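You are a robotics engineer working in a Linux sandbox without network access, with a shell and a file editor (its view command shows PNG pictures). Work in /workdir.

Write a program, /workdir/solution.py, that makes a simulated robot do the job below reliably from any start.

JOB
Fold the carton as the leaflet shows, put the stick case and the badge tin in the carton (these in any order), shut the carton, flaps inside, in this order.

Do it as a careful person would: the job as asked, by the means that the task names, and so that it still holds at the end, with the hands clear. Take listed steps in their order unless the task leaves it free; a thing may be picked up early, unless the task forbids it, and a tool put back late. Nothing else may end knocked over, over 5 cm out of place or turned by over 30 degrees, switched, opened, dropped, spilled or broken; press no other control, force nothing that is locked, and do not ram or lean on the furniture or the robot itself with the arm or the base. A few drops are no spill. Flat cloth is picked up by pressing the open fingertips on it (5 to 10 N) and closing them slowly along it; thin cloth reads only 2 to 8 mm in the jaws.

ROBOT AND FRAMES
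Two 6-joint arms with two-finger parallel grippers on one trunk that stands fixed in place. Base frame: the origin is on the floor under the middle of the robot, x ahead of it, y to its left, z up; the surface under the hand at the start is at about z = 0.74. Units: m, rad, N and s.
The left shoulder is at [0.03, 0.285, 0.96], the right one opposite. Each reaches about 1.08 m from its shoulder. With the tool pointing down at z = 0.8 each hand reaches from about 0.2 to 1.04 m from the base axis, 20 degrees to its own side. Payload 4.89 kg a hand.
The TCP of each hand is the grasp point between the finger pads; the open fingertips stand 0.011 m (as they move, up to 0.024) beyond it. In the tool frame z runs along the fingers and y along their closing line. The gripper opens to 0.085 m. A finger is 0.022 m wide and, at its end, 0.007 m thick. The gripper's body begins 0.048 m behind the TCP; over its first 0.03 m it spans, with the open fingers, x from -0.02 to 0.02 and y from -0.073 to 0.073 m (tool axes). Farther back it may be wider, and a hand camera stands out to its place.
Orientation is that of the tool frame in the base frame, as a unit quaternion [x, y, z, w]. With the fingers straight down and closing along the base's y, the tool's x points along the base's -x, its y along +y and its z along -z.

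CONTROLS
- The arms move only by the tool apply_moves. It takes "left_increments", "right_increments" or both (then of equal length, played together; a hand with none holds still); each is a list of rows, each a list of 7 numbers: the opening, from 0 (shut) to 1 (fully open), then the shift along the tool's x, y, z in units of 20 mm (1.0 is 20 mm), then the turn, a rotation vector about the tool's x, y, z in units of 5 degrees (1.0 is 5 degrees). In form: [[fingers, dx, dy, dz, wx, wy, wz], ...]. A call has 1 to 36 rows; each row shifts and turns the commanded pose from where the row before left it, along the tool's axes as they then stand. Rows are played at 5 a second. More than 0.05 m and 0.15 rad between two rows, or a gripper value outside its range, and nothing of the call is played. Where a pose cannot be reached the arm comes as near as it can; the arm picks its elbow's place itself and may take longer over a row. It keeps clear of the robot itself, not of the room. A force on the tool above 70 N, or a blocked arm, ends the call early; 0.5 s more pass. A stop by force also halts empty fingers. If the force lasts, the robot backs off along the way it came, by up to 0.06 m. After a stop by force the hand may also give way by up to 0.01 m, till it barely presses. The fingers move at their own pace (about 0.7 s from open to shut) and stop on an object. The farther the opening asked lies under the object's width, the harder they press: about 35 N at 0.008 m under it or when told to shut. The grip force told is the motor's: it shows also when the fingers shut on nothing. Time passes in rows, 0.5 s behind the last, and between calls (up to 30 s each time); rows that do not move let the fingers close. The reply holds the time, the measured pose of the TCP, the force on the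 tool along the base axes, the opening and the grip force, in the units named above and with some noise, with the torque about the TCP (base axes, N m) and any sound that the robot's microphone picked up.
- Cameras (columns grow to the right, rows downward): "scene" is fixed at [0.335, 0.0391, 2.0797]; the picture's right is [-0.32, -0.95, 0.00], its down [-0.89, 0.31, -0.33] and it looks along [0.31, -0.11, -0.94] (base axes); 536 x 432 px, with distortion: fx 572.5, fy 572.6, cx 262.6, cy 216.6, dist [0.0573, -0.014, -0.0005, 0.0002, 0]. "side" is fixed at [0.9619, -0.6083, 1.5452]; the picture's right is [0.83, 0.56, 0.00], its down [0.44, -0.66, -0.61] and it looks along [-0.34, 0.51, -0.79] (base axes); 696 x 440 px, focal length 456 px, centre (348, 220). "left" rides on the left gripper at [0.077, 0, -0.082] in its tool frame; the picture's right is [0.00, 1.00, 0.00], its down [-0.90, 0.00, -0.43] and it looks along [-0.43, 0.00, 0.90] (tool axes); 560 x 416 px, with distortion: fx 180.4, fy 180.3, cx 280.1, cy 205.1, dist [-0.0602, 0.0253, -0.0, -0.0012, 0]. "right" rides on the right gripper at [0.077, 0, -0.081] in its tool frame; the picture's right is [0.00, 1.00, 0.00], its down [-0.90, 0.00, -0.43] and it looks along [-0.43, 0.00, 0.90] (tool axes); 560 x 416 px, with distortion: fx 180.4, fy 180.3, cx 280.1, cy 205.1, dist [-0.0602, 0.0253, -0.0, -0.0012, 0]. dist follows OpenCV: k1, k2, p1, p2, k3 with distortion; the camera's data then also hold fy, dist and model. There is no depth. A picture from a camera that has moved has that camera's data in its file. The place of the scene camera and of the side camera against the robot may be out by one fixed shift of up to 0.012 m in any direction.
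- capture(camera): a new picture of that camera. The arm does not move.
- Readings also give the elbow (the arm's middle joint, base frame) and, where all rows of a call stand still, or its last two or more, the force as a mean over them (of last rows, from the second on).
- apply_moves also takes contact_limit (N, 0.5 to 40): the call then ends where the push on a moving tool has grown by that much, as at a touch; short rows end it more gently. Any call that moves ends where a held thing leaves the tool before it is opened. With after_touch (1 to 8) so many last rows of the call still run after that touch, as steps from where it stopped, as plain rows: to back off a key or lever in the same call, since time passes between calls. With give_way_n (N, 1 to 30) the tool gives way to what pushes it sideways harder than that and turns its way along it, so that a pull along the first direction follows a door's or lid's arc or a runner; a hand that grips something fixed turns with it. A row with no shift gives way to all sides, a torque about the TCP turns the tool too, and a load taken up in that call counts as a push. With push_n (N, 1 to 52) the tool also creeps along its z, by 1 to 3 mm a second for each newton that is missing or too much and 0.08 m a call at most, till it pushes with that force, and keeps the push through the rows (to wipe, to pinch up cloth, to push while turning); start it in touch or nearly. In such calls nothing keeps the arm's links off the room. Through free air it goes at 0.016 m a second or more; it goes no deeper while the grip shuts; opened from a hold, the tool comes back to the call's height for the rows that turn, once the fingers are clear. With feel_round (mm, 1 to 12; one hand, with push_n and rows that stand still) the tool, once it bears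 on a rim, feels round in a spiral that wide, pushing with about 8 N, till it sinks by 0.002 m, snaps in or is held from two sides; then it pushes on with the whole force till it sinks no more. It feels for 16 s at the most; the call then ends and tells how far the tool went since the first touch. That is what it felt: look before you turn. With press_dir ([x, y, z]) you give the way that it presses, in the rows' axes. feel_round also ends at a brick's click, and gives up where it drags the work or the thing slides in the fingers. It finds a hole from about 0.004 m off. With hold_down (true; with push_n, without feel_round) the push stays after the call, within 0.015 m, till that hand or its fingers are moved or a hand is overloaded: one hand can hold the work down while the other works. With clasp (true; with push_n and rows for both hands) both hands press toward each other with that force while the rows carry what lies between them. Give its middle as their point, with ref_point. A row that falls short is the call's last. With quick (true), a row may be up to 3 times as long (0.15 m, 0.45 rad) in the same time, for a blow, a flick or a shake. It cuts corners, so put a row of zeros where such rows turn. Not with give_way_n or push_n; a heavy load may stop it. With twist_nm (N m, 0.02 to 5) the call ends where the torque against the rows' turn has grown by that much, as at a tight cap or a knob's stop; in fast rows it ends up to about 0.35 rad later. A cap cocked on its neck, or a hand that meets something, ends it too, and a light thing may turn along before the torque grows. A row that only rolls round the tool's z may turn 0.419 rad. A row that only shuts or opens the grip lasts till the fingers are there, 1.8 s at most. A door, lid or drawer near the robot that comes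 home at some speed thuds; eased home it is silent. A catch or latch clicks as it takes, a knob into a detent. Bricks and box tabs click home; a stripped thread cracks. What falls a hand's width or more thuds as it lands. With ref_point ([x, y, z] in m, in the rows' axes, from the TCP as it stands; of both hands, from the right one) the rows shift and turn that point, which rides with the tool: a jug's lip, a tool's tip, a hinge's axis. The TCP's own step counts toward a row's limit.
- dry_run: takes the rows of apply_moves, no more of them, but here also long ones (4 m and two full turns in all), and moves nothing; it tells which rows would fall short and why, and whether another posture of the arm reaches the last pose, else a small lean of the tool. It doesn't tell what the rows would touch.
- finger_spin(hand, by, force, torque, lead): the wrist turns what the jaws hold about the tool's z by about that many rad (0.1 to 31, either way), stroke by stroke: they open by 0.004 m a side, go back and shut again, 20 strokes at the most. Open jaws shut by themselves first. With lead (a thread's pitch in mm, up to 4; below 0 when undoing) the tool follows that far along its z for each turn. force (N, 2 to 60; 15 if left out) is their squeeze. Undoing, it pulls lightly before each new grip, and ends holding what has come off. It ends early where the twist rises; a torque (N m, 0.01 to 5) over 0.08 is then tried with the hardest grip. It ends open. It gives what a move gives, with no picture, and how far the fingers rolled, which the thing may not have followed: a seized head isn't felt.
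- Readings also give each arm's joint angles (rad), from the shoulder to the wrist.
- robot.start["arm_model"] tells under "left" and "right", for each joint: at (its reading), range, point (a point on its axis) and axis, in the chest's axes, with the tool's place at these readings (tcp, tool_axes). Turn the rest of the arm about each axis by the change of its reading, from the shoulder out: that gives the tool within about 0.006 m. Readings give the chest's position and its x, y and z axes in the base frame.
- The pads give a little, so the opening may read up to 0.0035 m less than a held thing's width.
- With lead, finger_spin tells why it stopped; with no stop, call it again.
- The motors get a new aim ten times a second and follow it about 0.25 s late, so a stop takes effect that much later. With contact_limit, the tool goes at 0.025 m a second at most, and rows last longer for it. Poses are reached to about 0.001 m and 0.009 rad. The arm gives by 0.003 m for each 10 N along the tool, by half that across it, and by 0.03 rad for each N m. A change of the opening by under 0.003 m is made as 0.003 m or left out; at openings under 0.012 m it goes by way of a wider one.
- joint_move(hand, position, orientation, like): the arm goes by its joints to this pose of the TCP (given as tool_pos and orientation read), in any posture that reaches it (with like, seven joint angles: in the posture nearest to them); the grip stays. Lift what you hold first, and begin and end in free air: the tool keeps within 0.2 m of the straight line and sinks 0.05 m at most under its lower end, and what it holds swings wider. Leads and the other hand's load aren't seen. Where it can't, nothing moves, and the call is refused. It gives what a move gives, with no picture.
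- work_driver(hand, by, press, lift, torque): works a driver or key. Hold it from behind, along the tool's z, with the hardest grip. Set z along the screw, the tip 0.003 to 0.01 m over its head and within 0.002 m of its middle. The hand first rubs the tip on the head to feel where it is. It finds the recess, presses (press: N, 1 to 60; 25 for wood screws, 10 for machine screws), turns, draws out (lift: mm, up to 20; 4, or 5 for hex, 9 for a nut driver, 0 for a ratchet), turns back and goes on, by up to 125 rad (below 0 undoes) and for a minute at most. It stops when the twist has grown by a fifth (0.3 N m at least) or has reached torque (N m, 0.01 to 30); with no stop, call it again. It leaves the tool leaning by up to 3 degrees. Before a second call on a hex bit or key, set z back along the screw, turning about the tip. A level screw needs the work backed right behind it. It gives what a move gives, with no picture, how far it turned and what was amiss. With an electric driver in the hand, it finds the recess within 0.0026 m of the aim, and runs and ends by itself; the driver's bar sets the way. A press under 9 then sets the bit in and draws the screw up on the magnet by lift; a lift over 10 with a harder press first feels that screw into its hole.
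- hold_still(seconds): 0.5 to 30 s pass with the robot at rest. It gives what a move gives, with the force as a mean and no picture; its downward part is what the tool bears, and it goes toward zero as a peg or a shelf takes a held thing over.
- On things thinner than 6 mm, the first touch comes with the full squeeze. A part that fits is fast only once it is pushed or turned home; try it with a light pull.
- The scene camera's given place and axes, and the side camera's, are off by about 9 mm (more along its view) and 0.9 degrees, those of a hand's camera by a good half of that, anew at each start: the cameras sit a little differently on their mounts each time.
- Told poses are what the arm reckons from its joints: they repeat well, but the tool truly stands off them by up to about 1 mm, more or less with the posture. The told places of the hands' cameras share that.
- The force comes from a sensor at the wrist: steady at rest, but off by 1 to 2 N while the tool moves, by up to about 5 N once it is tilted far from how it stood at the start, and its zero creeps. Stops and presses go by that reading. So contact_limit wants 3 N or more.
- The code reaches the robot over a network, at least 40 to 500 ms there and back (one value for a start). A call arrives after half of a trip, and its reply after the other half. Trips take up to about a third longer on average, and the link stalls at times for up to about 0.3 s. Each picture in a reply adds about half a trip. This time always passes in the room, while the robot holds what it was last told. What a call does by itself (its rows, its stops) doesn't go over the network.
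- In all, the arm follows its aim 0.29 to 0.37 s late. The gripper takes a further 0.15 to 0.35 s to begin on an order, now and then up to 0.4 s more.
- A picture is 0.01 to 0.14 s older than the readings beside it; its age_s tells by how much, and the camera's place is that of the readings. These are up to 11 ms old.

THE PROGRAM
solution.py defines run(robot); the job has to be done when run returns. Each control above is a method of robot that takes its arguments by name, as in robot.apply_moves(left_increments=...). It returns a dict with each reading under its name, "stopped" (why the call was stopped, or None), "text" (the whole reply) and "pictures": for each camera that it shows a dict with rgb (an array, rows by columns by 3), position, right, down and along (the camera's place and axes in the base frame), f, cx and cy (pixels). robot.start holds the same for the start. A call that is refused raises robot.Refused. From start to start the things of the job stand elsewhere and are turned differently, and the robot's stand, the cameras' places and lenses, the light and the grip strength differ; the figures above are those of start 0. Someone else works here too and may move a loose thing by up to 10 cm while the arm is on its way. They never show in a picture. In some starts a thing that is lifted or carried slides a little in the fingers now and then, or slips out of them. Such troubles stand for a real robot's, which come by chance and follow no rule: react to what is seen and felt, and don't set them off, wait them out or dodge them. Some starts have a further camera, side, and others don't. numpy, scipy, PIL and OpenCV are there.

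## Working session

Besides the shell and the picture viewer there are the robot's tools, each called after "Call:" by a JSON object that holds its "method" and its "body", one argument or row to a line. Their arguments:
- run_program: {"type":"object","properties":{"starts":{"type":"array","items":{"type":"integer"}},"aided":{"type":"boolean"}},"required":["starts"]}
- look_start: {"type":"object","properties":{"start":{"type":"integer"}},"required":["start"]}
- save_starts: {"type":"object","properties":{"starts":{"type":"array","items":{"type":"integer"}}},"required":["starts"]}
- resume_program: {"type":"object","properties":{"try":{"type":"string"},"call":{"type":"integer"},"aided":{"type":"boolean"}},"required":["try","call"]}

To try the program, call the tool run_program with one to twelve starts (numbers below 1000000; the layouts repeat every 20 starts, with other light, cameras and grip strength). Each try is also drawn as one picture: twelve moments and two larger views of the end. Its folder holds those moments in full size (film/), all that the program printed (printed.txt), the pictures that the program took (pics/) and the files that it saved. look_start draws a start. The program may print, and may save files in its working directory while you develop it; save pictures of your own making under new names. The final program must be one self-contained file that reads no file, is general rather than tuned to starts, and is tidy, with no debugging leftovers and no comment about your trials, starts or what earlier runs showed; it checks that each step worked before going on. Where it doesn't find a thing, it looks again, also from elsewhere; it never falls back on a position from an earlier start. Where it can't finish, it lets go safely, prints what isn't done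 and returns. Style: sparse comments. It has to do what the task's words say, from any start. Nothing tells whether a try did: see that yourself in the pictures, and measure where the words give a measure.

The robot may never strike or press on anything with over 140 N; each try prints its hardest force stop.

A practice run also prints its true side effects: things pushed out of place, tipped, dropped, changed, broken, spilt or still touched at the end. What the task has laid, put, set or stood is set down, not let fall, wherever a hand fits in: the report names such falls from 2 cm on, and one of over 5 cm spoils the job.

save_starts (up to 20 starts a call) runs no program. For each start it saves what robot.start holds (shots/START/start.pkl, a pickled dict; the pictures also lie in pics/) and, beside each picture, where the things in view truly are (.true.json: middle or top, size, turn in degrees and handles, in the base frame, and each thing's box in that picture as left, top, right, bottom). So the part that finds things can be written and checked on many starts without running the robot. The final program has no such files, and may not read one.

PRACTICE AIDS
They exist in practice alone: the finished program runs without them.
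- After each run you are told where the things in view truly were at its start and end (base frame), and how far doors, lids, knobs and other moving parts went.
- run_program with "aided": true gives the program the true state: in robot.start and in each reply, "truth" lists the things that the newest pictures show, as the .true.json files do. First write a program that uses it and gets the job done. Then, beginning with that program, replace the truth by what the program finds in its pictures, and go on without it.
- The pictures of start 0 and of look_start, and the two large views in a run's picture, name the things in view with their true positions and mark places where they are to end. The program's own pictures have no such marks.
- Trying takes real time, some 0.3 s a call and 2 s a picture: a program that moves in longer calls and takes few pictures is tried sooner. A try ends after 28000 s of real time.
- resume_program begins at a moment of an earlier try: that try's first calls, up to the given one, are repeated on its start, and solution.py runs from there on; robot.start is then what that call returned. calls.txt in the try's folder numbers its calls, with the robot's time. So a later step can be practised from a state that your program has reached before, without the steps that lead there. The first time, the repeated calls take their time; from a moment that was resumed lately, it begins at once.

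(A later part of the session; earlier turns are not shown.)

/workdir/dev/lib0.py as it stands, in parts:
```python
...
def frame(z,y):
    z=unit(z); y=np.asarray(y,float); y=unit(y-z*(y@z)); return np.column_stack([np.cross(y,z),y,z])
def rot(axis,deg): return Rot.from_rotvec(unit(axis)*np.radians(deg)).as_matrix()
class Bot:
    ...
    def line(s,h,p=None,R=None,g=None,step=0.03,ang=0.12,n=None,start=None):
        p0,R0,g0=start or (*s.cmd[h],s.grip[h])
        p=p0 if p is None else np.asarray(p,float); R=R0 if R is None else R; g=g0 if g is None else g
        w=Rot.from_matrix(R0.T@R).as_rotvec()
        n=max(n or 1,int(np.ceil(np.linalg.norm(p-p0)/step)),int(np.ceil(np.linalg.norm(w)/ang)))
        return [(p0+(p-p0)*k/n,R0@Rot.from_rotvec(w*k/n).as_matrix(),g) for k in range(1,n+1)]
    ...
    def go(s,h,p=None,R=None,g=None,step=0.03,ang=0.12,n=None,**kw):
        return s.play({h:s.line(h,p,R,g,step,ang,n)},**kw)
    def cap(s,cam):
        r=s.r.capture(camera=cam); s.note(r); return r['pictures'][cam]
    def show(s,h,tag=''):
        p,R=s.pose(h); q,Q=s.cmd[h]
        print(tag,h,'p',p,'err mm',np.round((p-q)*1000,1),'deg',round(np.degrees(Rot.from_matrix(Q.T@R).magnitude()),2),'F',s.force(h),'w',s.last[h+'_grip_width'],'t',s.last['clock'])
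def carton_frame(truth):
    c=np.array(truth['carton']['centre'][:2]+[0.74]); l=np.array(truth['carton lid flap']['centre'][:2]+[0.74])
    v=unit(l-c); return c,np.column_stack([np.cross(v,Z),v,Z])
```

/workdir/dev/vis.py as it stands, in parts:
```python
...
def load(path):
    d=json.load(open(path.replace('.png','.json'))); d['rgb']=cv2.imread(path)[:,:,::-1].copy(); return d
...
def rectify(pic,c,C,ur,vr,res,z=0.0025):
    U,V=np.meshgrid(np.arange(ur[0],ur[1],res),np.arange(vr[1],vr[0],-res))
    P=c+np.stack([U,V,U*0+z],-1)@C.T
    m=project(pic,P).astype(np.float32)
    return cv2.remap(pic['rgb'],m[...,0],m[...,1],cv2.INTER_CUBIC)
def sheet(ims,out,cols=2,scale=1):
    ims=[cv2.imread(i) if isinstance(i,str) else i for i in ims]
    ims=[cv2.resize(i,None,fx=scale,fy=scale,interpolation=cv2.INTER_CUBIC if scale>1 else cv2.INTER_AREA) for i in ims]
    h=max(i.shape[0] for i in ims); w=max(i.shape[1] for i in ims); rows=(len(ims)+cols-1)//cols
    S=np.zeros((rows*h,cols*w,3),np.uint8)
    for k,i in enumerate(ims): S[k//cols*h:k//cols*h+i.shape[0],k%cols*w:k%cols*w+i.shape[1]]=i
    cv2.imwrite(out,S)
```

View /workdir/pics/a.png

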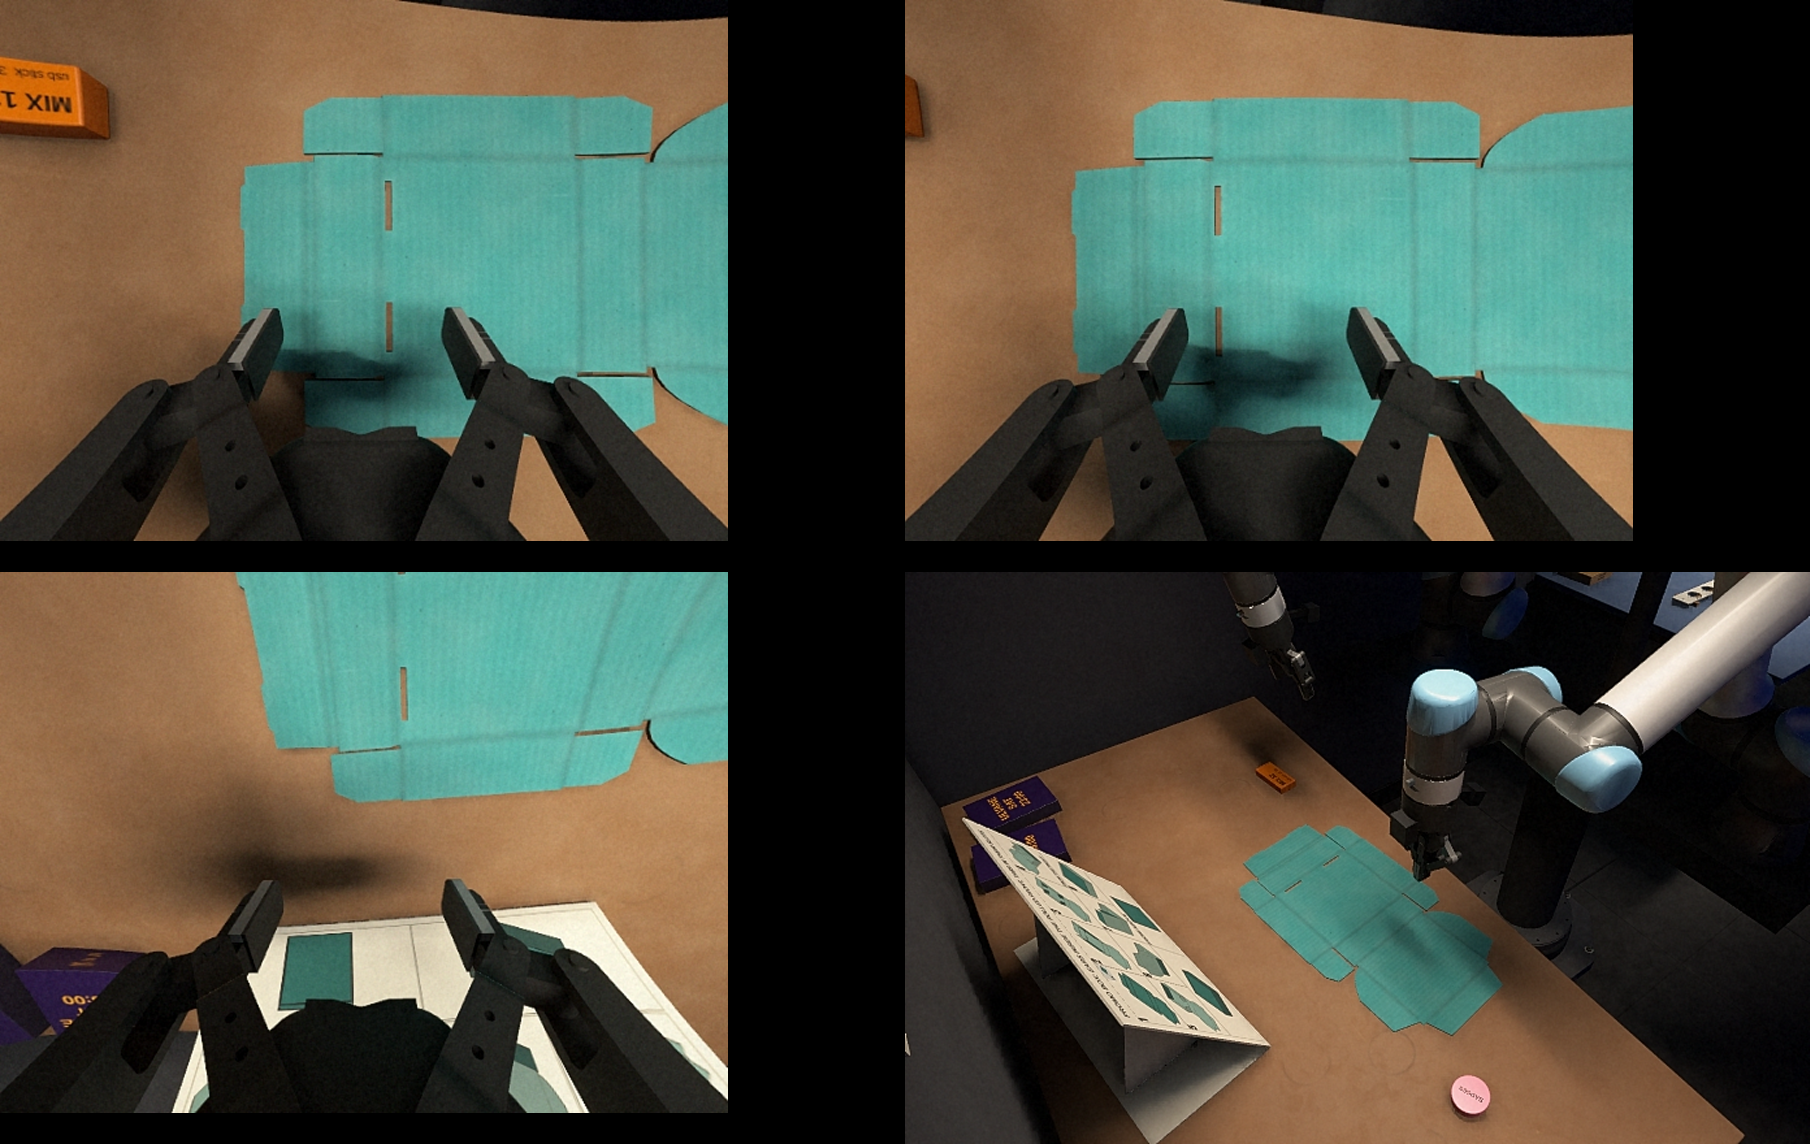

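```bash
cd /workdir; cat > dev/kin.py <<'E'
import numpy as np
from scipy.spatial.transform import Rotation as Rot
class Kin:
    def __init__(s,m,chest=(0,0,0.96)):
        k=[0,1,3,4,5,6]
        s.at=np.array(m['at'])[k]; s.rng=np.array(m['range'])[k]
        s.pt=np.array(m['point'])[k]+chest; s.ax=np.array(m['axis'])[k]; s.ax/=np.linalg.norm(s.ax,axis=1)[:,None]
        s.tcp=np.array(m['tcp'])+chest; s.R=Rot.from_matrix(np.array(m['tool_axes']).T).as_matrix()
    def fk(s,q):
        R=np.eye(3); t=np.zeros(3); P=[];A=[]
        for p,a,d in zip(s.pt,s.ax,q-s.at):
            P.append(R@p+t); A.append(R@a)
            K=np.array([[0,-a[2],a[1]],[a[2],0,-a[0]],[-a[1],a[0],0]]); Q=np.eye(3)+np.sin(d)*K+(1-np.cos(d))*K@K
            t=t+R@(p-Q@p); R=R@Q
        return R@s.tcp+t,R@s.R,np.array(P),np.array(A)
    def ik(s,p,R,q=None):
        q=(s.at if q is None else q).copy()
        for _ in range(60):
            x,X,P,A=s.fk(q); e=np.r_[p-x,0.3*Rot.from_matrix(R@X.T).as_rotvec()]
            if np.linalg.norm(e)<1e-4: break
            J=np.vstack([np.cross(A,x-P).T,0.3*A.T]); d=np.linalg.solve(J.T@J+1e-4*np.eye(6),J.T@e)
            q=np.clip(q+d*min(1,0.3/np.abs(d).max()),s.rng[:,0],s.rng[:,1])
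        return q,np.linalg.norm(e)
E
python3 - <<'E'
import sys,pickle; sys.path.insert(0,'dev')
from kin import *
from lib0 import *
d=pickle.load(open('shots/3/start.pkl','rb'))
for h in('left','right'):
    K=Kin(d['arm_model'][h]); x,X,P,A=K.fk(np.array([0,0,np.pi/2,np.pi/2,np.pi/2,0])); print(h,x,X,P,A,sep='\n')
K=Kin(d['arm_model']['left']); print(K.fk(np.array([-0.309, 0.133, 1.801, 1.937, 1.566, -0.311]))[0])
K=Kin(d['arm_model']['right'])
# max x reach for right arm with various leans at z=0.76
for name,z in dict(down=[0,0,-1],from_right30=[0,.5,-.866],from_right45=[0,.7,-.7],from_right70=[0,.94,-.34],from_left30=[0,-.5,-.866],from_far30=[-.5,0,-.866],from_far45=[-.7,0,-.7],from_near45=[.7,0,-.7],from_near70=[.94,0,-.34]).items():
    out=[]
    for y in(-0.2,-0.1,0,0.1,0.2):
        ok=[x for x in np.arange(0.3,1.1,0.02) if K.ik(np.array([x,y,0.76]),frame(z,np.cross([1,0,0.01],z) if abs(z[0])<.1 else [0,1,0]))[1]<1e-3]
        out.append((round(float(min(ok)),2),round(float(max(ok)),2)) if ok else None)
    print(name,out)
E
cat > dev/e2.py <<'E'
def run(robot):
    b=Bot(robot)
    c,C=carton_frame(b.truth)
    D=frame([0,0,-1],[0,1,0])
    def view(h,at,R):
        b.go(h,at-R@np.array([0.077,0,-0.082]),R,g=1); b.show(h); b.cap(h)
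    Rv=C@D
    for u,v in((-0.06,-0.12),(0.08,-0.12),(-0.06,0.03),(0.08,0.03)):
        view('right',c+C@[u,v,0.125],Rv)
    b.go('right',b.cmd['right'][0]+[0,0,0.08]); b.go('right',[0.6,-0.3,0.95],D)
    for u,v in((-0.06,0.12),(0.08,0.12),(-0.06,0.24),(0.08,0.24)):
        view('left',c+C@[u,v,0.125],Rv)
    b.go('left',b.cmd['left'][0]+[0,0,0.1])
    Rl=rot([0,1,0],-45)@D
    for y in (0.17,0.02):
        view('left',np.array([0.83,y,1.03]),Rl)
    b.go('left',[0.65,0.18,0.9],D)
    Rs=frame([0,1,0],[-1,0,0])
    Rs=rot([1,0,0],80)@rot([0,0,1],-90)@D
    b.go('right',[0.65,-0.2,0.95],rot([0,0,1],-90)@D)
    b.go('right',[0.65,-0.0,0.92],Rs); b.show('right')
    for a in (0,90):
        for g in (1,0.5,0):
            b.go('left',R=rot([0,0,1],a)@D,g=g,n=6); b.show('left'); b.cap('right'); 
E
cat dev/lib0.py dev/e2.py > solution.py
```

```text
left
[0.552  0.286  1.1429]
[[-1.     -0.     -0.0002]
 [-0.      1.      0.0001]
 [ 0.0002  0.0001 -1.    ]]
[[0.06   0.42   0.96  ]
 [0.0601 0.282  0.96  ]
 [0.06   0.413  1.3849]
 [0.4521 0.413  1.3849]
 [0.4521 0.286  1.3849]
 [0.5521 0.286  1.285 ]]
[[ 0.      0.     -1.    ]
 [-0.      1.      0.    ]
 [-0.      1.     -0.    ]
 [ 0.     -1.     -0.    ]
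 [ 1.      0.     -0.0001]
 [ 0.0002 -0.0001  1.    ]]
right
[ 0.552 -0.286  1.143]
[[-1.      0.0001  0.    ]
 [ 0.0001  1.      0.0001]
 [-0.      0.0001 -1.    ]]
[[ 0.06   -0.42    0.96  ]
 [ 0.0601 -0.282   0.96  ]
 [ 0.06   -0.413   1.385 ]
 [ 0.452  -0.413   1.385 ]
 [ 0.452  -0.286   1.385 ]
 [ 0.552  -0.2861  1.285 ]]
[[ 0.      0.      1.    ]
 [ 0.0001  1.      0.    ]
 [ 0.0001  1.      0.    ]
 [-0.0001 -1.     -0.    ]
 [-1.      0.0001 -0.    ]
 [ 0.      0.0001 -1.    ]]
[0.5998 0.4505 1.0001]
down [(0.3, 0.94), (0.3, 0.92), (0.3, 0.88), (0.3, 0.82), (0.3, 0.74)]
from_right30 [(0.3, 0.98), (0.3, 0.96), (0.3, 0.92), (0.3, 0.88), (0.3, 0.82)]
from_right45 [(0.32, 0.98), (0.3, 0.96), (0.3, 0.94), (0.3, 0.9), (0.3, 0.86)]
from_right70 [(0.3, 0.96), (0.3, 0.96), (0.3, 0.94), (0.3, 0.9), (0.3, 0.84)]
from_left30 [(0.3, 0.92), (0.3, 0.86), (0.3, 0.8), (0.3, 0.72), (0.3, 0.6)]
from_far30 [(0.3, 0.82), (0.3, 0.78), (0.3, 0.74), (0.3, 0.68), (0.3, 0.6)]
from_far45 [(0.3, 0.74), (0.3, 0.72), (0.3, 0.68), (0.3, 0.62), (0.3, 0.54)]
from_near45 [(0.3, 1.08), (0.3, 1.06), (0.3, 1.02), (0.3, 0.96), (0.3, 0.88)]
from_near70 [(0.5, 1.08), (0.3, 1.04), (0.3, 1.0), (0.3, 0.94), (0.3, 0.84)]
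```

Call:
{"method": "run_program", "body": {
  "starts": [3],
  "aided": true
}}

```text
start 3: the program ran to its end; ended at 54 s after 38 calls; force stops 0; side effects: none; picture: runs/003_start3/film.png
truly, at the start (base frame, m): carton middle [0.708, 0.063, 0.741], turned 8.0 degrees; stick case middle [0.636, -0.277, 0.748], turned -82.0 degrees; carton inside top [0.708, 0.064, 0.743], turned 8.0 degrees; badge tin middle [0.768, 0.457, 0.748], turned -68.0 degrees; carton lid flap middle [0.668, 0.347, 0.741], turned to 0.0 degrees (shut 90.0, open 0.0); carton lid middle [0.681, 0.257, 0.741], turned to 0.0 degrees (shut 90.0, open 0.0); carton left lid wing middle [0.586, 0.247, 0.741], turned to 0.0 degrees (shut 90.0, open 0.0); carton right lid wing middle [0.775, 0.273, 0.741], turned to 0.0 degrees (shut 90.0, open 0.0); carton inner wall middle [0.729, -0.091, 0.741], turned to 0.0 degrees (shut 90.0, open 0.0); carton left front ear middle [0.618, -0.053, 0.741], turned to -0.0 degrees (shut 90.0, open 0.0); carton wall top middle [0.726, -0.064, 0.741], turned to -0.0 degrees (shut 90.0, open 0.0); carton front wall middle [0.722, -0.037, 0.741], turned to -0.0 degrees (shut 90.0, open 0.0); carton back wall middle [0.694, 0.162, 0.741], turned to -0.0 degrees (shut 90.0, open 0.0); carton left back ear middle [0.59, 0.147, 0.741], turned to 0.0 degrees (shut 90.0, open 0.0); carton right back ear middle [0.799, 0.176, 0.741], turned to 0.0 degrees (shut 90.0, open 0.0); carton right front ear middle [0.827, -0.024, 0.741], turned to -0.0 degrees (shut 90.0, open 0.0)
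truly, at the end (base frame, m): carton middle [0.708, 0.063, 0.741], turned 8.0 degrees; stick case middle [0.636, -0.277, 0.748], turned -82.0 degrees; carton inside top [0.708, 0.064, 0.743], turned 8.0 degrees; badge tin middle [0.768, 0.457, 0.748], turned -68.0 degrees; carton left front ear middle [0.618, -0.053, 0.741], turned to -0.0 degrees (shut 90.0, open 0.0); carton left side middle [0.603, 0.048, 0.741], turned to -0.0 degrees (shut 90.0, open 0.0); carton back wall middle [0.694, 0.162, 0.741], turned to -0.0 degrees (shut 90.0, open 0.0); carton left back ear middle [0.59, 0.147, 0.741], turned to 0.0 degrees (shut 90.0, open 0.0); carton front wall middle [0.722, -0.037, 0.741], turned to -0.0 degrees (shut 90.0, open 0.0); carton lid middle [0.681, 0.257, 0.741], turned to 0.0 degrees (shut 90.0, open 0.0); carton left lid wing middle [0.586, 0.247, 0.741], turned to 0.0 degrees (shut 90.0, open 0.0); carton wall top middle [0.726, -0.064, 0.741], turned to -0.0 degrees (shut 90.0, open 0.0); carton inner wall middle [0.729, -0.091, 0.741], turned to 0.0 degrees (shut 90.0, open 0.0); carton right back ear middle [0.799, 0.176, 0.741], turned to 0.0 degrees (shut 90.0, open 0.0); carton right lid wing middle [0.775, 0.273, 0.741], turned to 0.0 degrees (shut 90.0, open 0.0); carton lid flap middle [0.668, 0.347, 0.741], turned to 0.0 degrees (shut 90.0, open 0.0)
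truly, parts that move: carton lid flap turns from 90 (shut) to 0 (open) degrees: 0 at the start, 0 to 0 on the way, 0 at the end; carton lid turns from 90 (shut) to 0 (open) degrees: 0 at the start, 0 to 0 on the way, 0 at the end; carton left lid wing turns from 90 (shut) to 0 (open) degrees: 0 at the start, 0 to 0 on the way, 0 at the end; carton right lid wing turns from 90 (shut) to 0 (open) degrees: 0 at the start, 0 to 0 on the way, 0 at the end; carton inner wall turns from 90 (shut) to 0 (open) degrees: 0 at the start, 0 to 0 on the way, 0 at the end; carton left front ear turns from 90 (shut) to 0 (open) degrees: -0 at the start, -0 to -0 on the way, -0 at the end; carton wall top turns from 90 (shut) to 0 (open) degrees: -0 at the start, -0 to -0 on the way, -0 at the end; carton front wall turns from 90 (shut) to 0 (open) degrees: -0 at the start, -0 to -0 on the way, -0 at the end
 right p [ 0.7418 -0.0527  0.7826] err mm [ 0.2  0.8 -0.4] deg 0.11 F [ 0.2 -0.6  0. ] w 0.085 t 3.0
 right p [ 0.8801 -0.0336  0.7835] err mm [-0.1  0.3  0.5] deg 0.11 F [-0.5  0.1 -0.4] w 0.085 t 4.8
 right p [0.7208 0.095  0.7831] err mm [ 0.2 -0.1  0.1] deg 0.11 F [ 0.2 -0.1  0.1] w 0.085 t 7.0
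 right p [0.8194 0.108  0.7829] err mm [-39.9  -6.6  -0.1] deg 0.16 F [ 0.2 -0.5 -0.5] w 0.085 t 8.6
 left p [0.7084 0.1837 0.7824] err mm [ 0.3 -0.5 -0.6] deg 0.19 F [0.4 0.1 0.1] w 0.085 t 16.7
 left p [0.8468 0.2041 0.7827] err mm [ 0.1  0.4 -0.3] deg 0.19 F [ 0.2 -0.2 -0.2] w 0.085 t 18.5
 left p [0.6913 0.3028 0.7829] err mm [-0.1 -0.2 -0.1] deg 0.25 F [ 0.  -0.5 -0.2] w 0.085 t 20.7
 left p [0.8298 0.3221 0.7829] err mm [-0.2 -0.5 -0.1] deg 0.19 F [-0.2  0.   0.4] w 0.085 t 22.4
 left p [0.9423 0.169  1.0264] err mm [-0.1 -1.  -0.1] deg 0.14 F [-0.1 -0.8  2.5] w 0.085 t 26.4
 left p [0.9421 0.02   1.026 ] err mm [-0.3  0.  -0.5] deg 0.16 F [ 0.  -0.7  2.4] w 0.085 t 28.3
 right p [ 0.6072 -0.008   0.8734] err mm [-42.8  -8.  -46.6] deg 0.59 F [-0.6 -0.8  3.7] w 0.085 t 38.1
 left p [0.6499 0.1794 0.8996] err mm [-0.1 -0.6 -0.4] deg 0.2 F [ 0.4 -0.2 -0.5] w 0.085 t 40.0
 left p [0.6499 0.1794 0.8996] err mm [-0.1 -0.6 -0.4] deg 0.16 F [ 0.2  0.  -0.3] w 0.0429 t 42.6
 left p [0.6499 0.1794 0.8996] err mm [-0.1 -0.6 -0.4] deg 0.16 F [ 0.4 -0.1 -0.4] w 0.0 t 45.2
 left p [0.6499 0.1794 0.8997] err mm [-0.1 -0.6 -0.3] deg 0.18 F [ 0.2 -0.3  0. ] w 0.085 t 48.8
 left p [0.6499 0.1795 0.8997] err mm [-0.1 -0.5 -0.3] deg 0.23 F [ 0.   0.  -0.2] w 0.0425 t 51.4
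 left p [0.6499 0.1795 0.8997] err mm [-0.1 -0.5 -0.3] deg 0.23 F [ 0.3 -0.2  0. ] w 0.0 t 54.0
```

```bash
cd /workdir; ls runs/003_start3/pics/*.png | xargs -n1 basename | tr '\n' ' '; python3 - <<'E'
import sys; sys.path.insert(0,'dev')
from vis import *
f=sorted(glob.glob('runs/003_start3/pics/*.png'))[4:]
sheet([cv2.imread(i)[::-1,::-1] for i in f[8:10]]+[f[k] for k in (10,12,13,15)],'pics/a.png',2,1.5)
E
```

```text
000_left.png 000_right.png 000_scene.png 000_side.png 002_right.png 004_right.png 007_right.png 009_right.png 014_left.png 016_left.png 019_left.png 021_left.png 025_left.png 027_left.png 034_right.png 036_right.png 039_right.png 041_right.png 044_right.png 046_right.png 
```

View /workdir/pics/a.png

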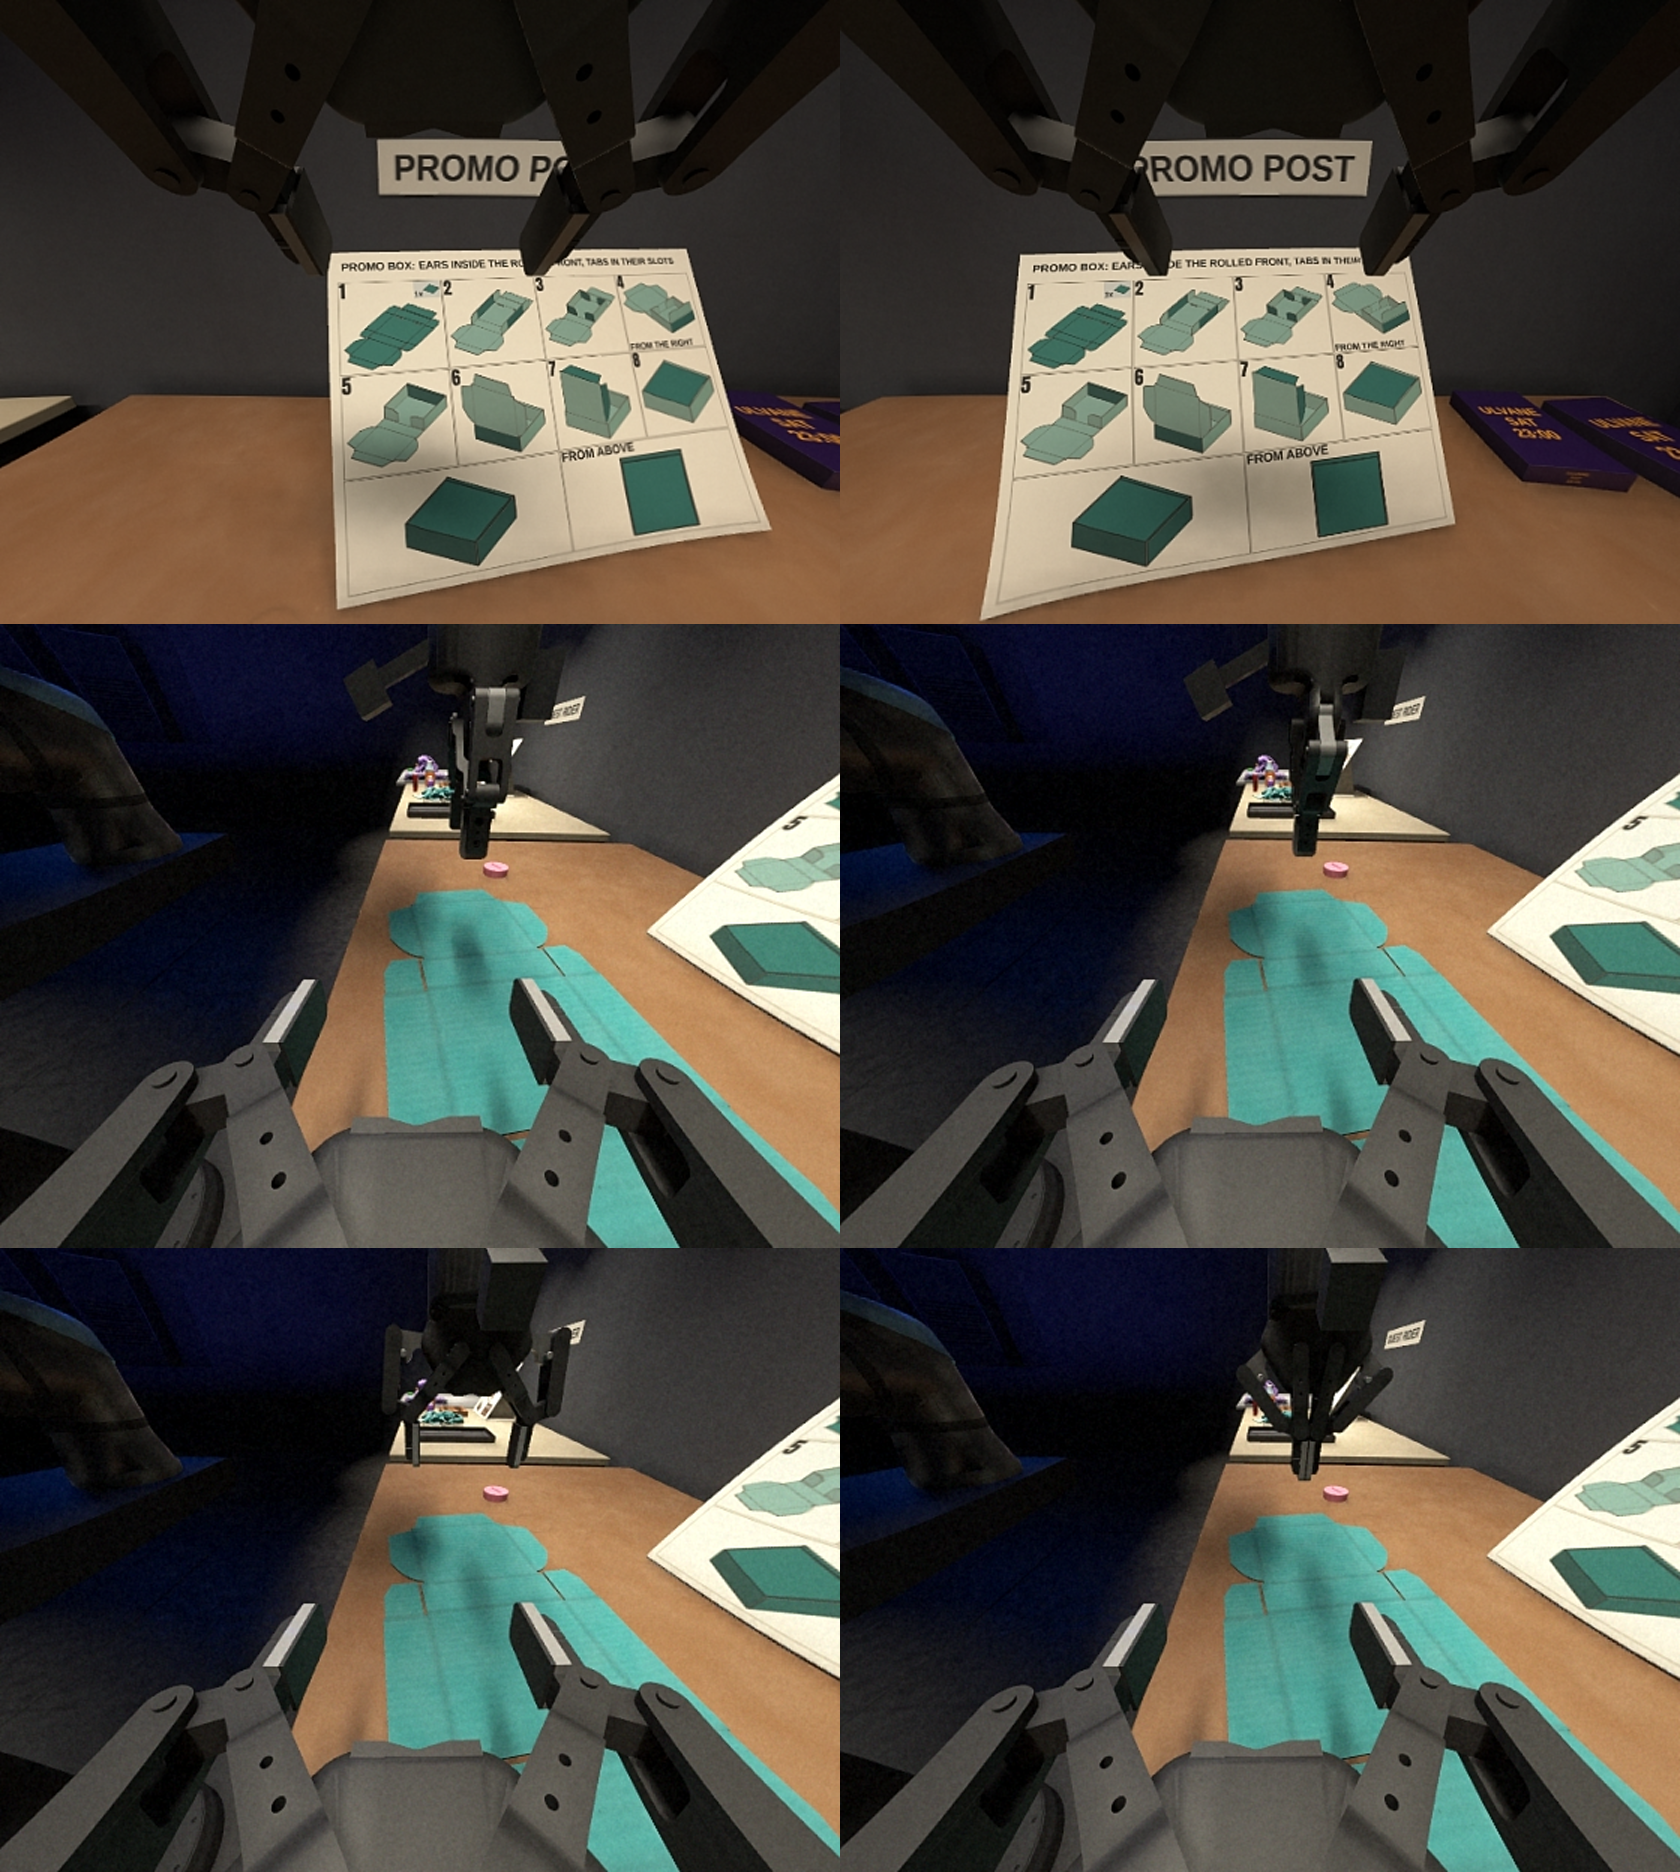

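```bash
cd /workdir; python3 - <<'E'
import sys; sys.path.insert(0,'dev')
from vis import *
from lib0 import *
f=sorted(glob.glob('runs/003_start3/pics/*.png'))[4:]
tr={t['name']:t for t in json.load(open('shots/3/pics/000_scene.true.json'))['things']}
c,C=carton_frame(tr)
ims=[]
for k,vr in((0,(-0.2,-0.04)),(4,(0.05,0.21)),(6,(0.16,0.32))):
    ur=(-0.15,0.01); res=0.0002
    im=rectify(load(f[k]),c,C,ur,vr,res)[:,:,::-1].copy()
    for u in np.arange(-0.15,0.011,0.01):
        x=int(round((u-ur[0])/res)); im[:,x:x+1]=im[:,x:x+1]*0.8; cv2.putText(im,'%d'%round(u*1000),(x,12),0,0.4,(255,255,255))
    for v in np.arange(vr[0],vr[1],0.01):
        y=int(round((vr[1]-v)/res)); im[y:y+1]=im[y:y+1]*0.8; cv2.putText(im,'%d'%round(v*1000),(0,y),0,0.4,(255,255,255))
    ims.append(im)
ims.append(cv2.resize(cv2.imread(f[9])[::-1,::-1][160:330,110:370],None,fx=3,fy=3,interpolation=cv2.INTER_CUBIC))
sheet(ims,'pics/a.png',2)
E
```

```text
(no output)
```

View /workdir/pics/a.png

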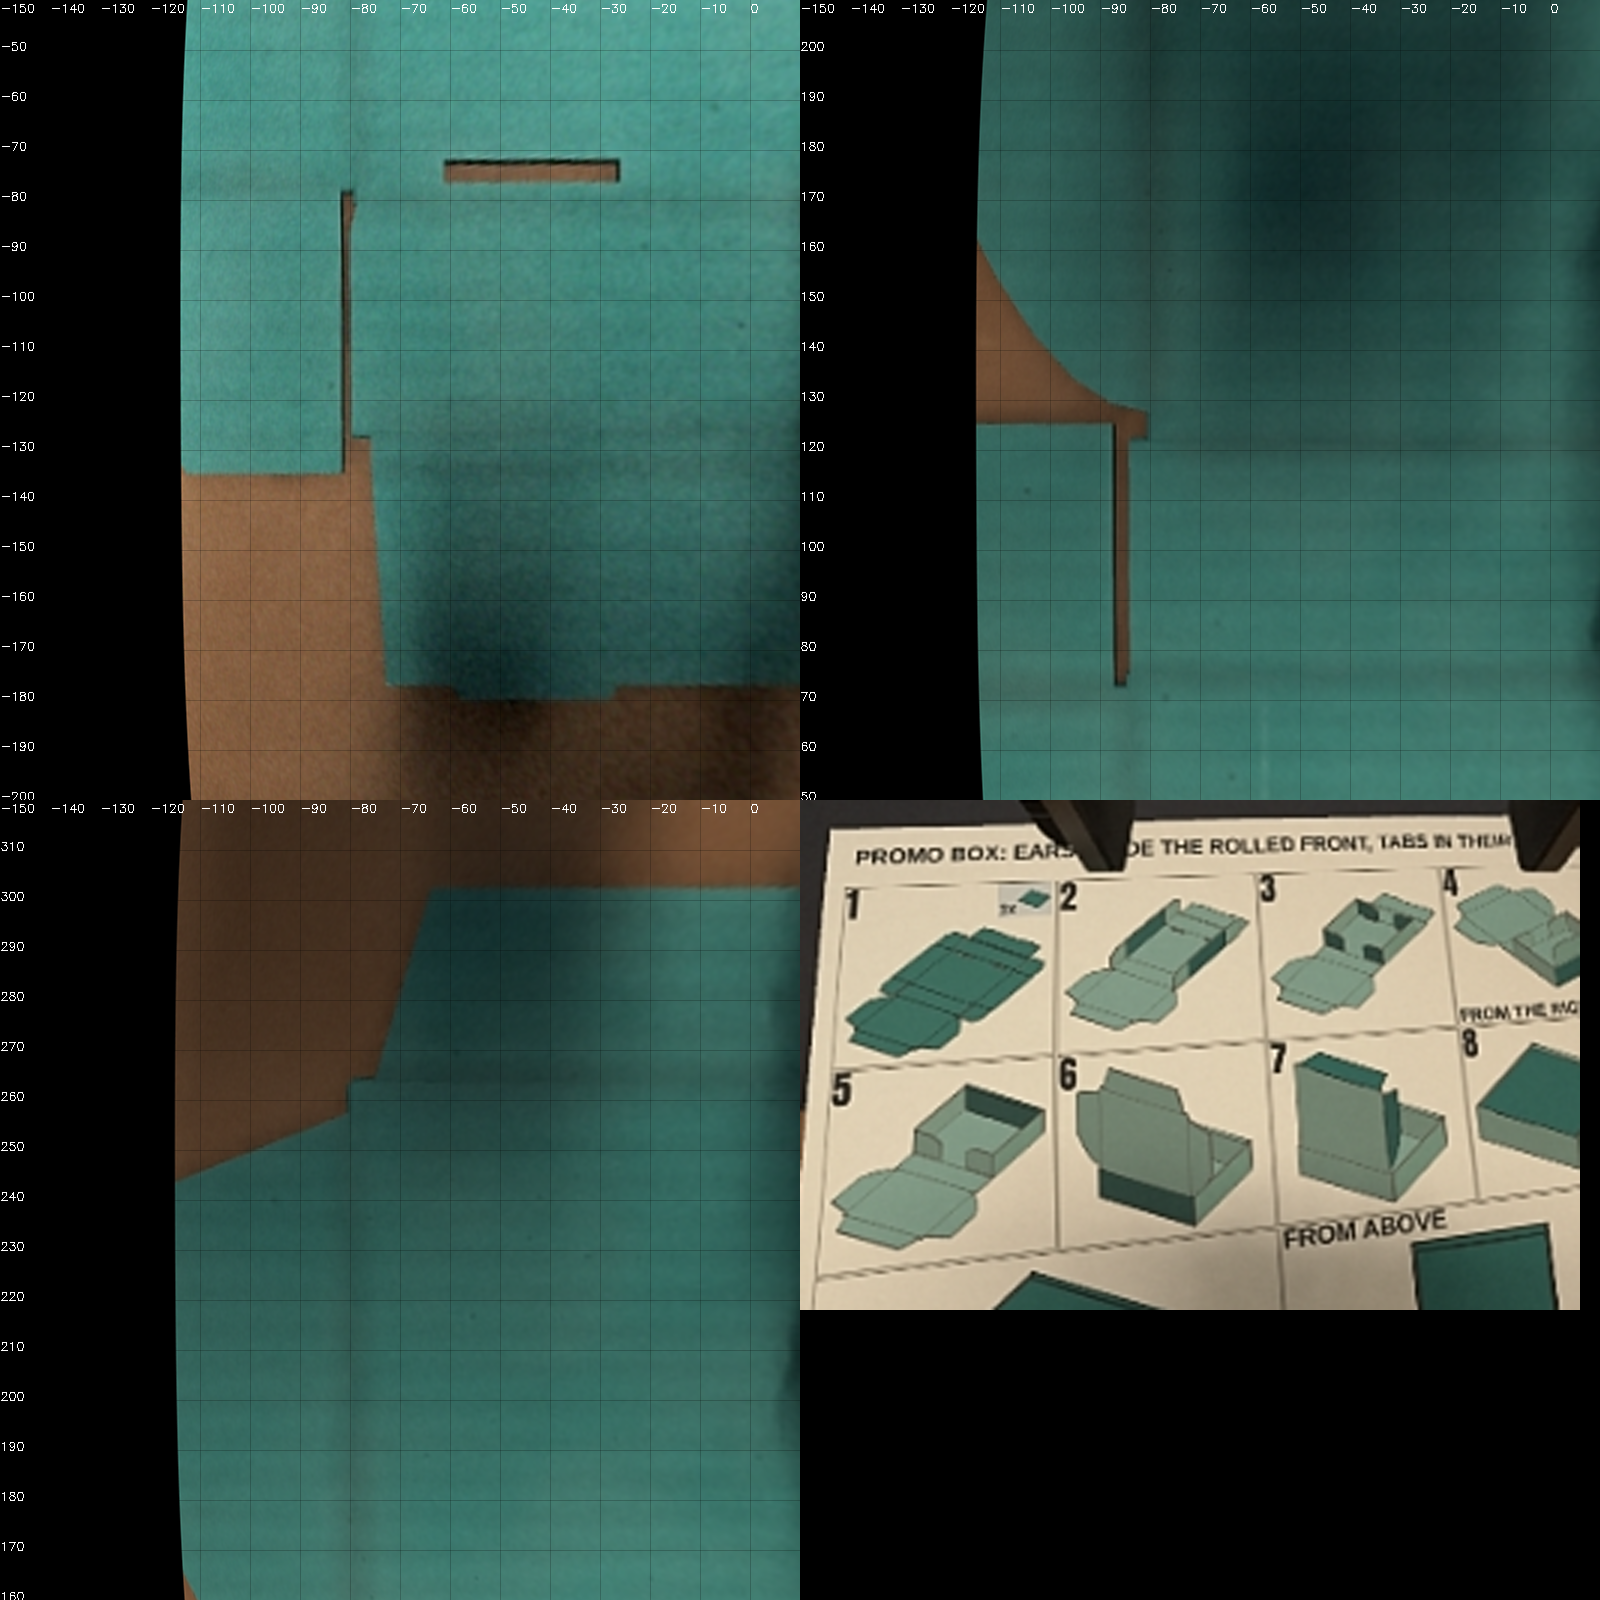

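```bash
cd /workdir; cat >> dev/lib0.py <<'E'
def angles(b,names=None):
    return {n[7:]:t['now'] for n,t in b.truth.items() if 'now' in t and abs(t['now'])>0.5}
def peek(b,cams=('side',),tag=''):
    for c in cams: b.cap(c)
    t=b.truth['carton']; print(tag,'ANG',angles(b),t['centre'],t['yaw'],t['tilt'])
E
cat > dev/e3.py <<'E'
def run(robot):
    b=Bot(robot)
    c,C=carton_frame(b.truth)
    D=frame([0,0,-1],[0,1,0])
    for g in (1,0.5,0.15,0):
        b.go('right',[0.75,-0.2,0.775],D,g=g,n=5)
        r=b.go('right',[0.75,-0.2,0.74],step=0.003,contact_limit=4); b.show('right',g)
        r=robot.hold_still(seconds=0.5); b.last=r; b.show('right')
    b.go('right',[0.75,-0.2,0.775])
    for k in range(3):
        b.go('right',[0.75,-0.2,0.763-k*0.001]); b.show('right')
    b.go('right',[0.75,-0.2,0.85],g=1)
    W=lambda u,v,z: c+C@np.array([u,v,z])/1000
    Rl=C@frame([0,-0.6,-0.8],[1,0,0])
    if Rl[2,0]<0: Rl=Rl@rot(Z,180)
    b.go('left',W(0,50,80),Rl,g=0); b.show('left')
    b.go('left',W(0,50,35))
    b.go('left',W(0,50,20),step=0.002,contact_limit=8); b.show('left')
    Rr=C@frame([0.26,0.0,-0.966],[-1,0,0])
    if Rr[1,0]>0: Rr=Rr@rot(Z,180)
    print(Rr)
    rows=b.rows('right',b.line('right',W(-130,-30,80),Rr))
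    print(robot.dry_run(right_increments=rows)['text'])
    b.go('right',W(-130,-30,80),Rr,g=0); b.show('right'); b.show('left')
    peek(b,('side','scene','left'))
E
cat dev/lib0.py dev/e3.py > solution.py
```

```text
(no output)
```

Call:
{"method": "run_program", "body": {
  "starts": [3],
  "aided": true
}}

```text
start 3: the program ran to its end; ended at 38 s after 25 calls; force stops 0; side effects: promo is still touched; picture: runs/004_start3/film.png
truly, at the start (base frame, m): carton middle [0.708, 0.063, 0.741], turned 8.0 degrees; stick case middle [0.636, -0.277, 0.748], turned -82.0 degrees; carton inside top [0.708, 0.064, 0.743], turned 8.0 degrees; badge tin middle [0.768, 0.457, 0.748], turned -68.0 degrees; carton lid flap middle [0.668, 0.347, 0.741], turned to 0.0 degrees (shut 90.0, open 0.0); carton lid middle [0.681, 0.257, 0.741], turned to 0.0 degrees (shut 90.0, open 0.0); carton left lid wing middle [0.586, 0.247, 0.741], turned to 0.0 degrees (shut 90.0, open 0.0); carton right lid wing middle [0.775, 0.273, 0.741], turned to 0.0 degrees (shut 90.0, open 0.0); carton inner wall middle [0.729, -0.091, 0.741], turned to 0.0 degrees (shut 90.0, open 0.0); carton left front ear middle [0.618, -0.053, 0.741], turned to -0.0 degrees (shut 90.0, open 0.0); carton wall top middle [0.726, -0.064, 0.741], turned to -0.0 degrees (shut 90.0, open 0.0); carton front wall middle [0.722, -0.037, 0.741], turned to -0.0 degrees (shut 90.0, open 0.0); carton back wall middle [0.694, 0.162, 0.741], turned to -0.0 degrees (shut 90.0, open 0.0); carton left back ear middle [0.59, 0.147, 0.741], turned to 0.0 degrees (shut 90.0, open 0.0); carton right back ear middle [0.799, 0.176, 0.741], turned to 0.0 degrees (shut 90.0, open 0.0); carton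 right front ear middle [0.827, -0.024, 0.741], turned to -0.0 degrees (shut 90.0, open 0.0)
truly, at the end (base frame, m): carton middle [0.708, 0.063, 0.741], turned 8.0 degrees; stick case middle [0.636, -0.277, 0.748], turned -82.0 degrees; carton inside top [0.708, 0.064, 0.743], turned 8.0 degrees; badge tin middle [0.768, 0.457, 0.748], turned -68.0 degrees; carton back wall middle [0.694, 0.162, 0.741], turned to 0.0 degrees (shut 90.0, open 0.0); carton left side middle [0.603, 0.048, 0.742], turned to 0.0 degrees (shut 90.0, open 0.0); carton left front ear middle [0.618, -0.053, 0.742], turned to -0.0 degrees (shut 90.0, open 0.0); carton right back ear middle [0.799, 0.176, 0.742], turned to 0.0 degrees (shut 90.0, open 0.0); carton right side middle [0.813, 0.077, 0.742], turned to 0.0 degrees (shut 90.0, open 0.0); carton left back ear middle [0.59, 0.147, 0.742], turned to 0.0 degrees (shut 90.0, open 0.0); carton lid middle [0.681, 0.257, 0.742], turned to -0.0 degrees (shut 90.0, open 0.0); carton front wall middle [0.722, -0.037, 0.741], turned to -0.0 degrees (shut 90.0, open 0.0); carton right lid wing middle [0.775, 0.273, 0.742], turned to 0.0 degrees (shut 90.0, open 0.0); carton left lid wing middle [0.586, 0.247, 0.742], turned to -0.0 degrees (shut 90.0, open 0.0); carton wall top middle [0.726, -0.064, 0.741], turned to -0.0 degrees (shut 90.0, open 0.0); carton right front ear middle [0.827, -0.024, 0.742], turned to -0.0 degrees (shut 90.0, open 0.0)
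truly, parts that move: carton lid flap turns from 90 (shut) to 0 (open) degrees: 0 at the start, 0 to 0 on the way, 0 at the end; carton lid turns from 90 (shut) to 0 (open) degrees: 0 at the start, 0 to 0 on the way, -0 at the end; carton left lid wing turns from 90 (shut) to 0 (open) degrees: 0 at the start, 0 to 0 on the way, -0 at the end; carton right lid wing turns from 90 (shut) to 0 (open) degrees: 0 at the start, 0 to 0 on the way, 0 at the end; carton inner wall turns from 90 (shut) to 0 (open) degrees: 0 at the start, 0 to 0 on the way, -0 at the end; carton left front ear turns from 90 (shut) to 0 (open) degrees: -0 at the start, -0 to -0 on the way, -0 at the end; carton wall top turns from 90 (shut) to 0 (open) degrees: -0 at the start, -0 to -0 on the way, -0 at the end; carton front wall turns from 90 (shut) to 0 (open) degrees: -0 at the start, -0 to -0 on the way, -0 at the end
STOP stopped in row 11 (right hand): the force on the tool changed by as much as was asked; the commanded pose now lies on the row's line, as far along as the tool got
1 right p [ 0.7504 -0.1993  0.7509] err mm [0. 0. 0.] deg 0.0 F [0.2 0.  0.6] w 0.085 t 5.3
 right p [ 0.7504 -0.1993  0.7509] err mm [0. 0. 0.] deg 0.0 F [ 0.1 -0.2  0.8] w 0.085 t 6.3
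STOP stopped in row 7 (right hand): the force on the tool changed by as much as was asked; the commanded pose now lies on the row's line, as far along as the tool got
0.5 right p [ 0.7496 -0.2001  0.7623] err mm [0. 0. 0.] deg 0.0 F [ 0.  -0.4  1. ] w 0.0429 t 9.9
 right p [ 0.7496 -0.2001  0.7623] err mm [0. 0. 0.] deg 0.11 F [-0.1 -0.3  0.3] w 0.0429 t 11.0
STOP stopped in row 6 (right hand): the force on the tool changed by as much as was asked; the commanded pose now lies on the row's line, as far along as the tool got
0.15 right p [ 0.7498 -0.1999  0.7643] err mm [0. 0. 0.] deg 0.0 F [ 0.1 -0.1  1.3] w 0.0129 t 14.4
 right p [ 0.7497 -0.1999  0.7643] err mm [-0.1  0.   0. ] deg 0.11 F [ 0.  -0.1  0.5] w 0.0129 t 15.5
STOP stopped in row 6 (right hand): the force on the tool changed by as much as was asked; the commanded pose now lies on the row's line, as far along as the tool got
0 right p [ 0.7501 -0.1997  0.7639] err mm [0. 0. 0.] deg 0.0 F [ 0.2 -0.1  1.1] w 0.0 t 18.9
 right p [ 0.7501 -0.1997  0.7639] err mm [0. 0. 0.] deg 0.0 F [ 0.1 -0.1  0.5] w 0.0 t 20.0
 right p [ 0.75   -0.2006  0.764 ] err mm [ 0.  -0.6  1. ] deg 0.0 F [-0.6 -0.2  2.9] w 0.0 t 21.8
 right p [ 0.75   -0.2006  0.764 ] err mm [ 0.  -0.6  2. ] deg 0.0 F [-1.  -0.6  4.9] w 0.0 t 22.7
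 right p [ 0.75   -0.2006  0.764 ] err mm [ 0.  -0.6  3. ] deg 0.0 F [-1.4 -0.6  7.1] w 0.0 t 23.6
 left p [0.7021 0.1135 0.8192] err mm [ 1.1  1.  -0.8] deg 0.25 F [-0.4 -0.4  1.7] w 0.0 t 29.5
STOP stopped in row 8 (left hand): the force on the tool changed by as much as was asked; the commanded pose now lies on the row's line, as far along as the tool got
 left p [0.7019 0.1123 0.768 ] err mm [0. 0. 0.] deg 0.0 F [ 0.7 -0.3  2.8] w 0.0 t 33.6
[[ 0.1395 -0.9562  0.2574]
 [-0.9902 -0.1347  0.0362]
 [ 0.     -0.2599 -0.9656]]
every row is in reach
 right p [0.584  0.0151 0.8213] err mm [ 0.5 -0.1  1.3] deg 0.26 F [ 0.8 -1.   0. ] w 0.0 t 37.3
 left p [0.7018 0.1123 0.7681] err mm [-0.1  0.   0.1] deg 0.0 F [ 0.2 -1.   2.7] w 0.0 t 37.3
 ANG {} [0.708, 0.063, 0.741] 8.0 0
```

```bash
cd /workdir; cat >> dev/lib0.py <<'E'
def tipz(g): return (24.3-55+np.sqrt(55**2-(g*42.5-6.5)**2))/1000
E
cat > dev/e4.py <<'E'
def run(robot):
    b=Bot(robot)
    c,C=carton_frame(b.truth)
    W=lambda u,v,z: c+C@np.array([u,v,z])/1000
    Rl=C@frame([0,-0.6,-0.8],[1,0,0])
    if Rl[2,0]<0: Rl=Rl@rot(Z,180)
    b.go('left',W(0,50,80),Rl,g=0)
    b.go('left',W(0,50,32))
    b.go('left',W(0,50,22),step=0.003); b.show('left')
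    Rr=C@frame([0,0.0,-1],[-1,0,0])
    if Rr[1,0]>0: Rr=Rr@rot(Z,180)
    v=-45
    T=lambda u,z: W(u-7,v,z+23.9)
    b.go('right',T(-135,60),Rr,g=0); b.show('right')
    b.go('right',T(-135,0.6),step=0.015); b.show('right')
    for u in(-131,-130,-129,-128.5):
        b.go('right',T(u,0.6)); b.show('right',u)
    r=47
    for a in (5,10,20,30,45):
        t=np.radians(a)
        b.go('right',T(-81.5-r*np.cos(t),0.6+r*np.sin(t)),step=0.002); b.show('right',a); b.show('left')
        peek(b,('right',))
    peek(b,('side',))
    b.go('right',T(-150,35)); peek(b,('right',))
E
cat dev/lib0.py dev/e4.py > solution.py
```

```text
(no output)
```

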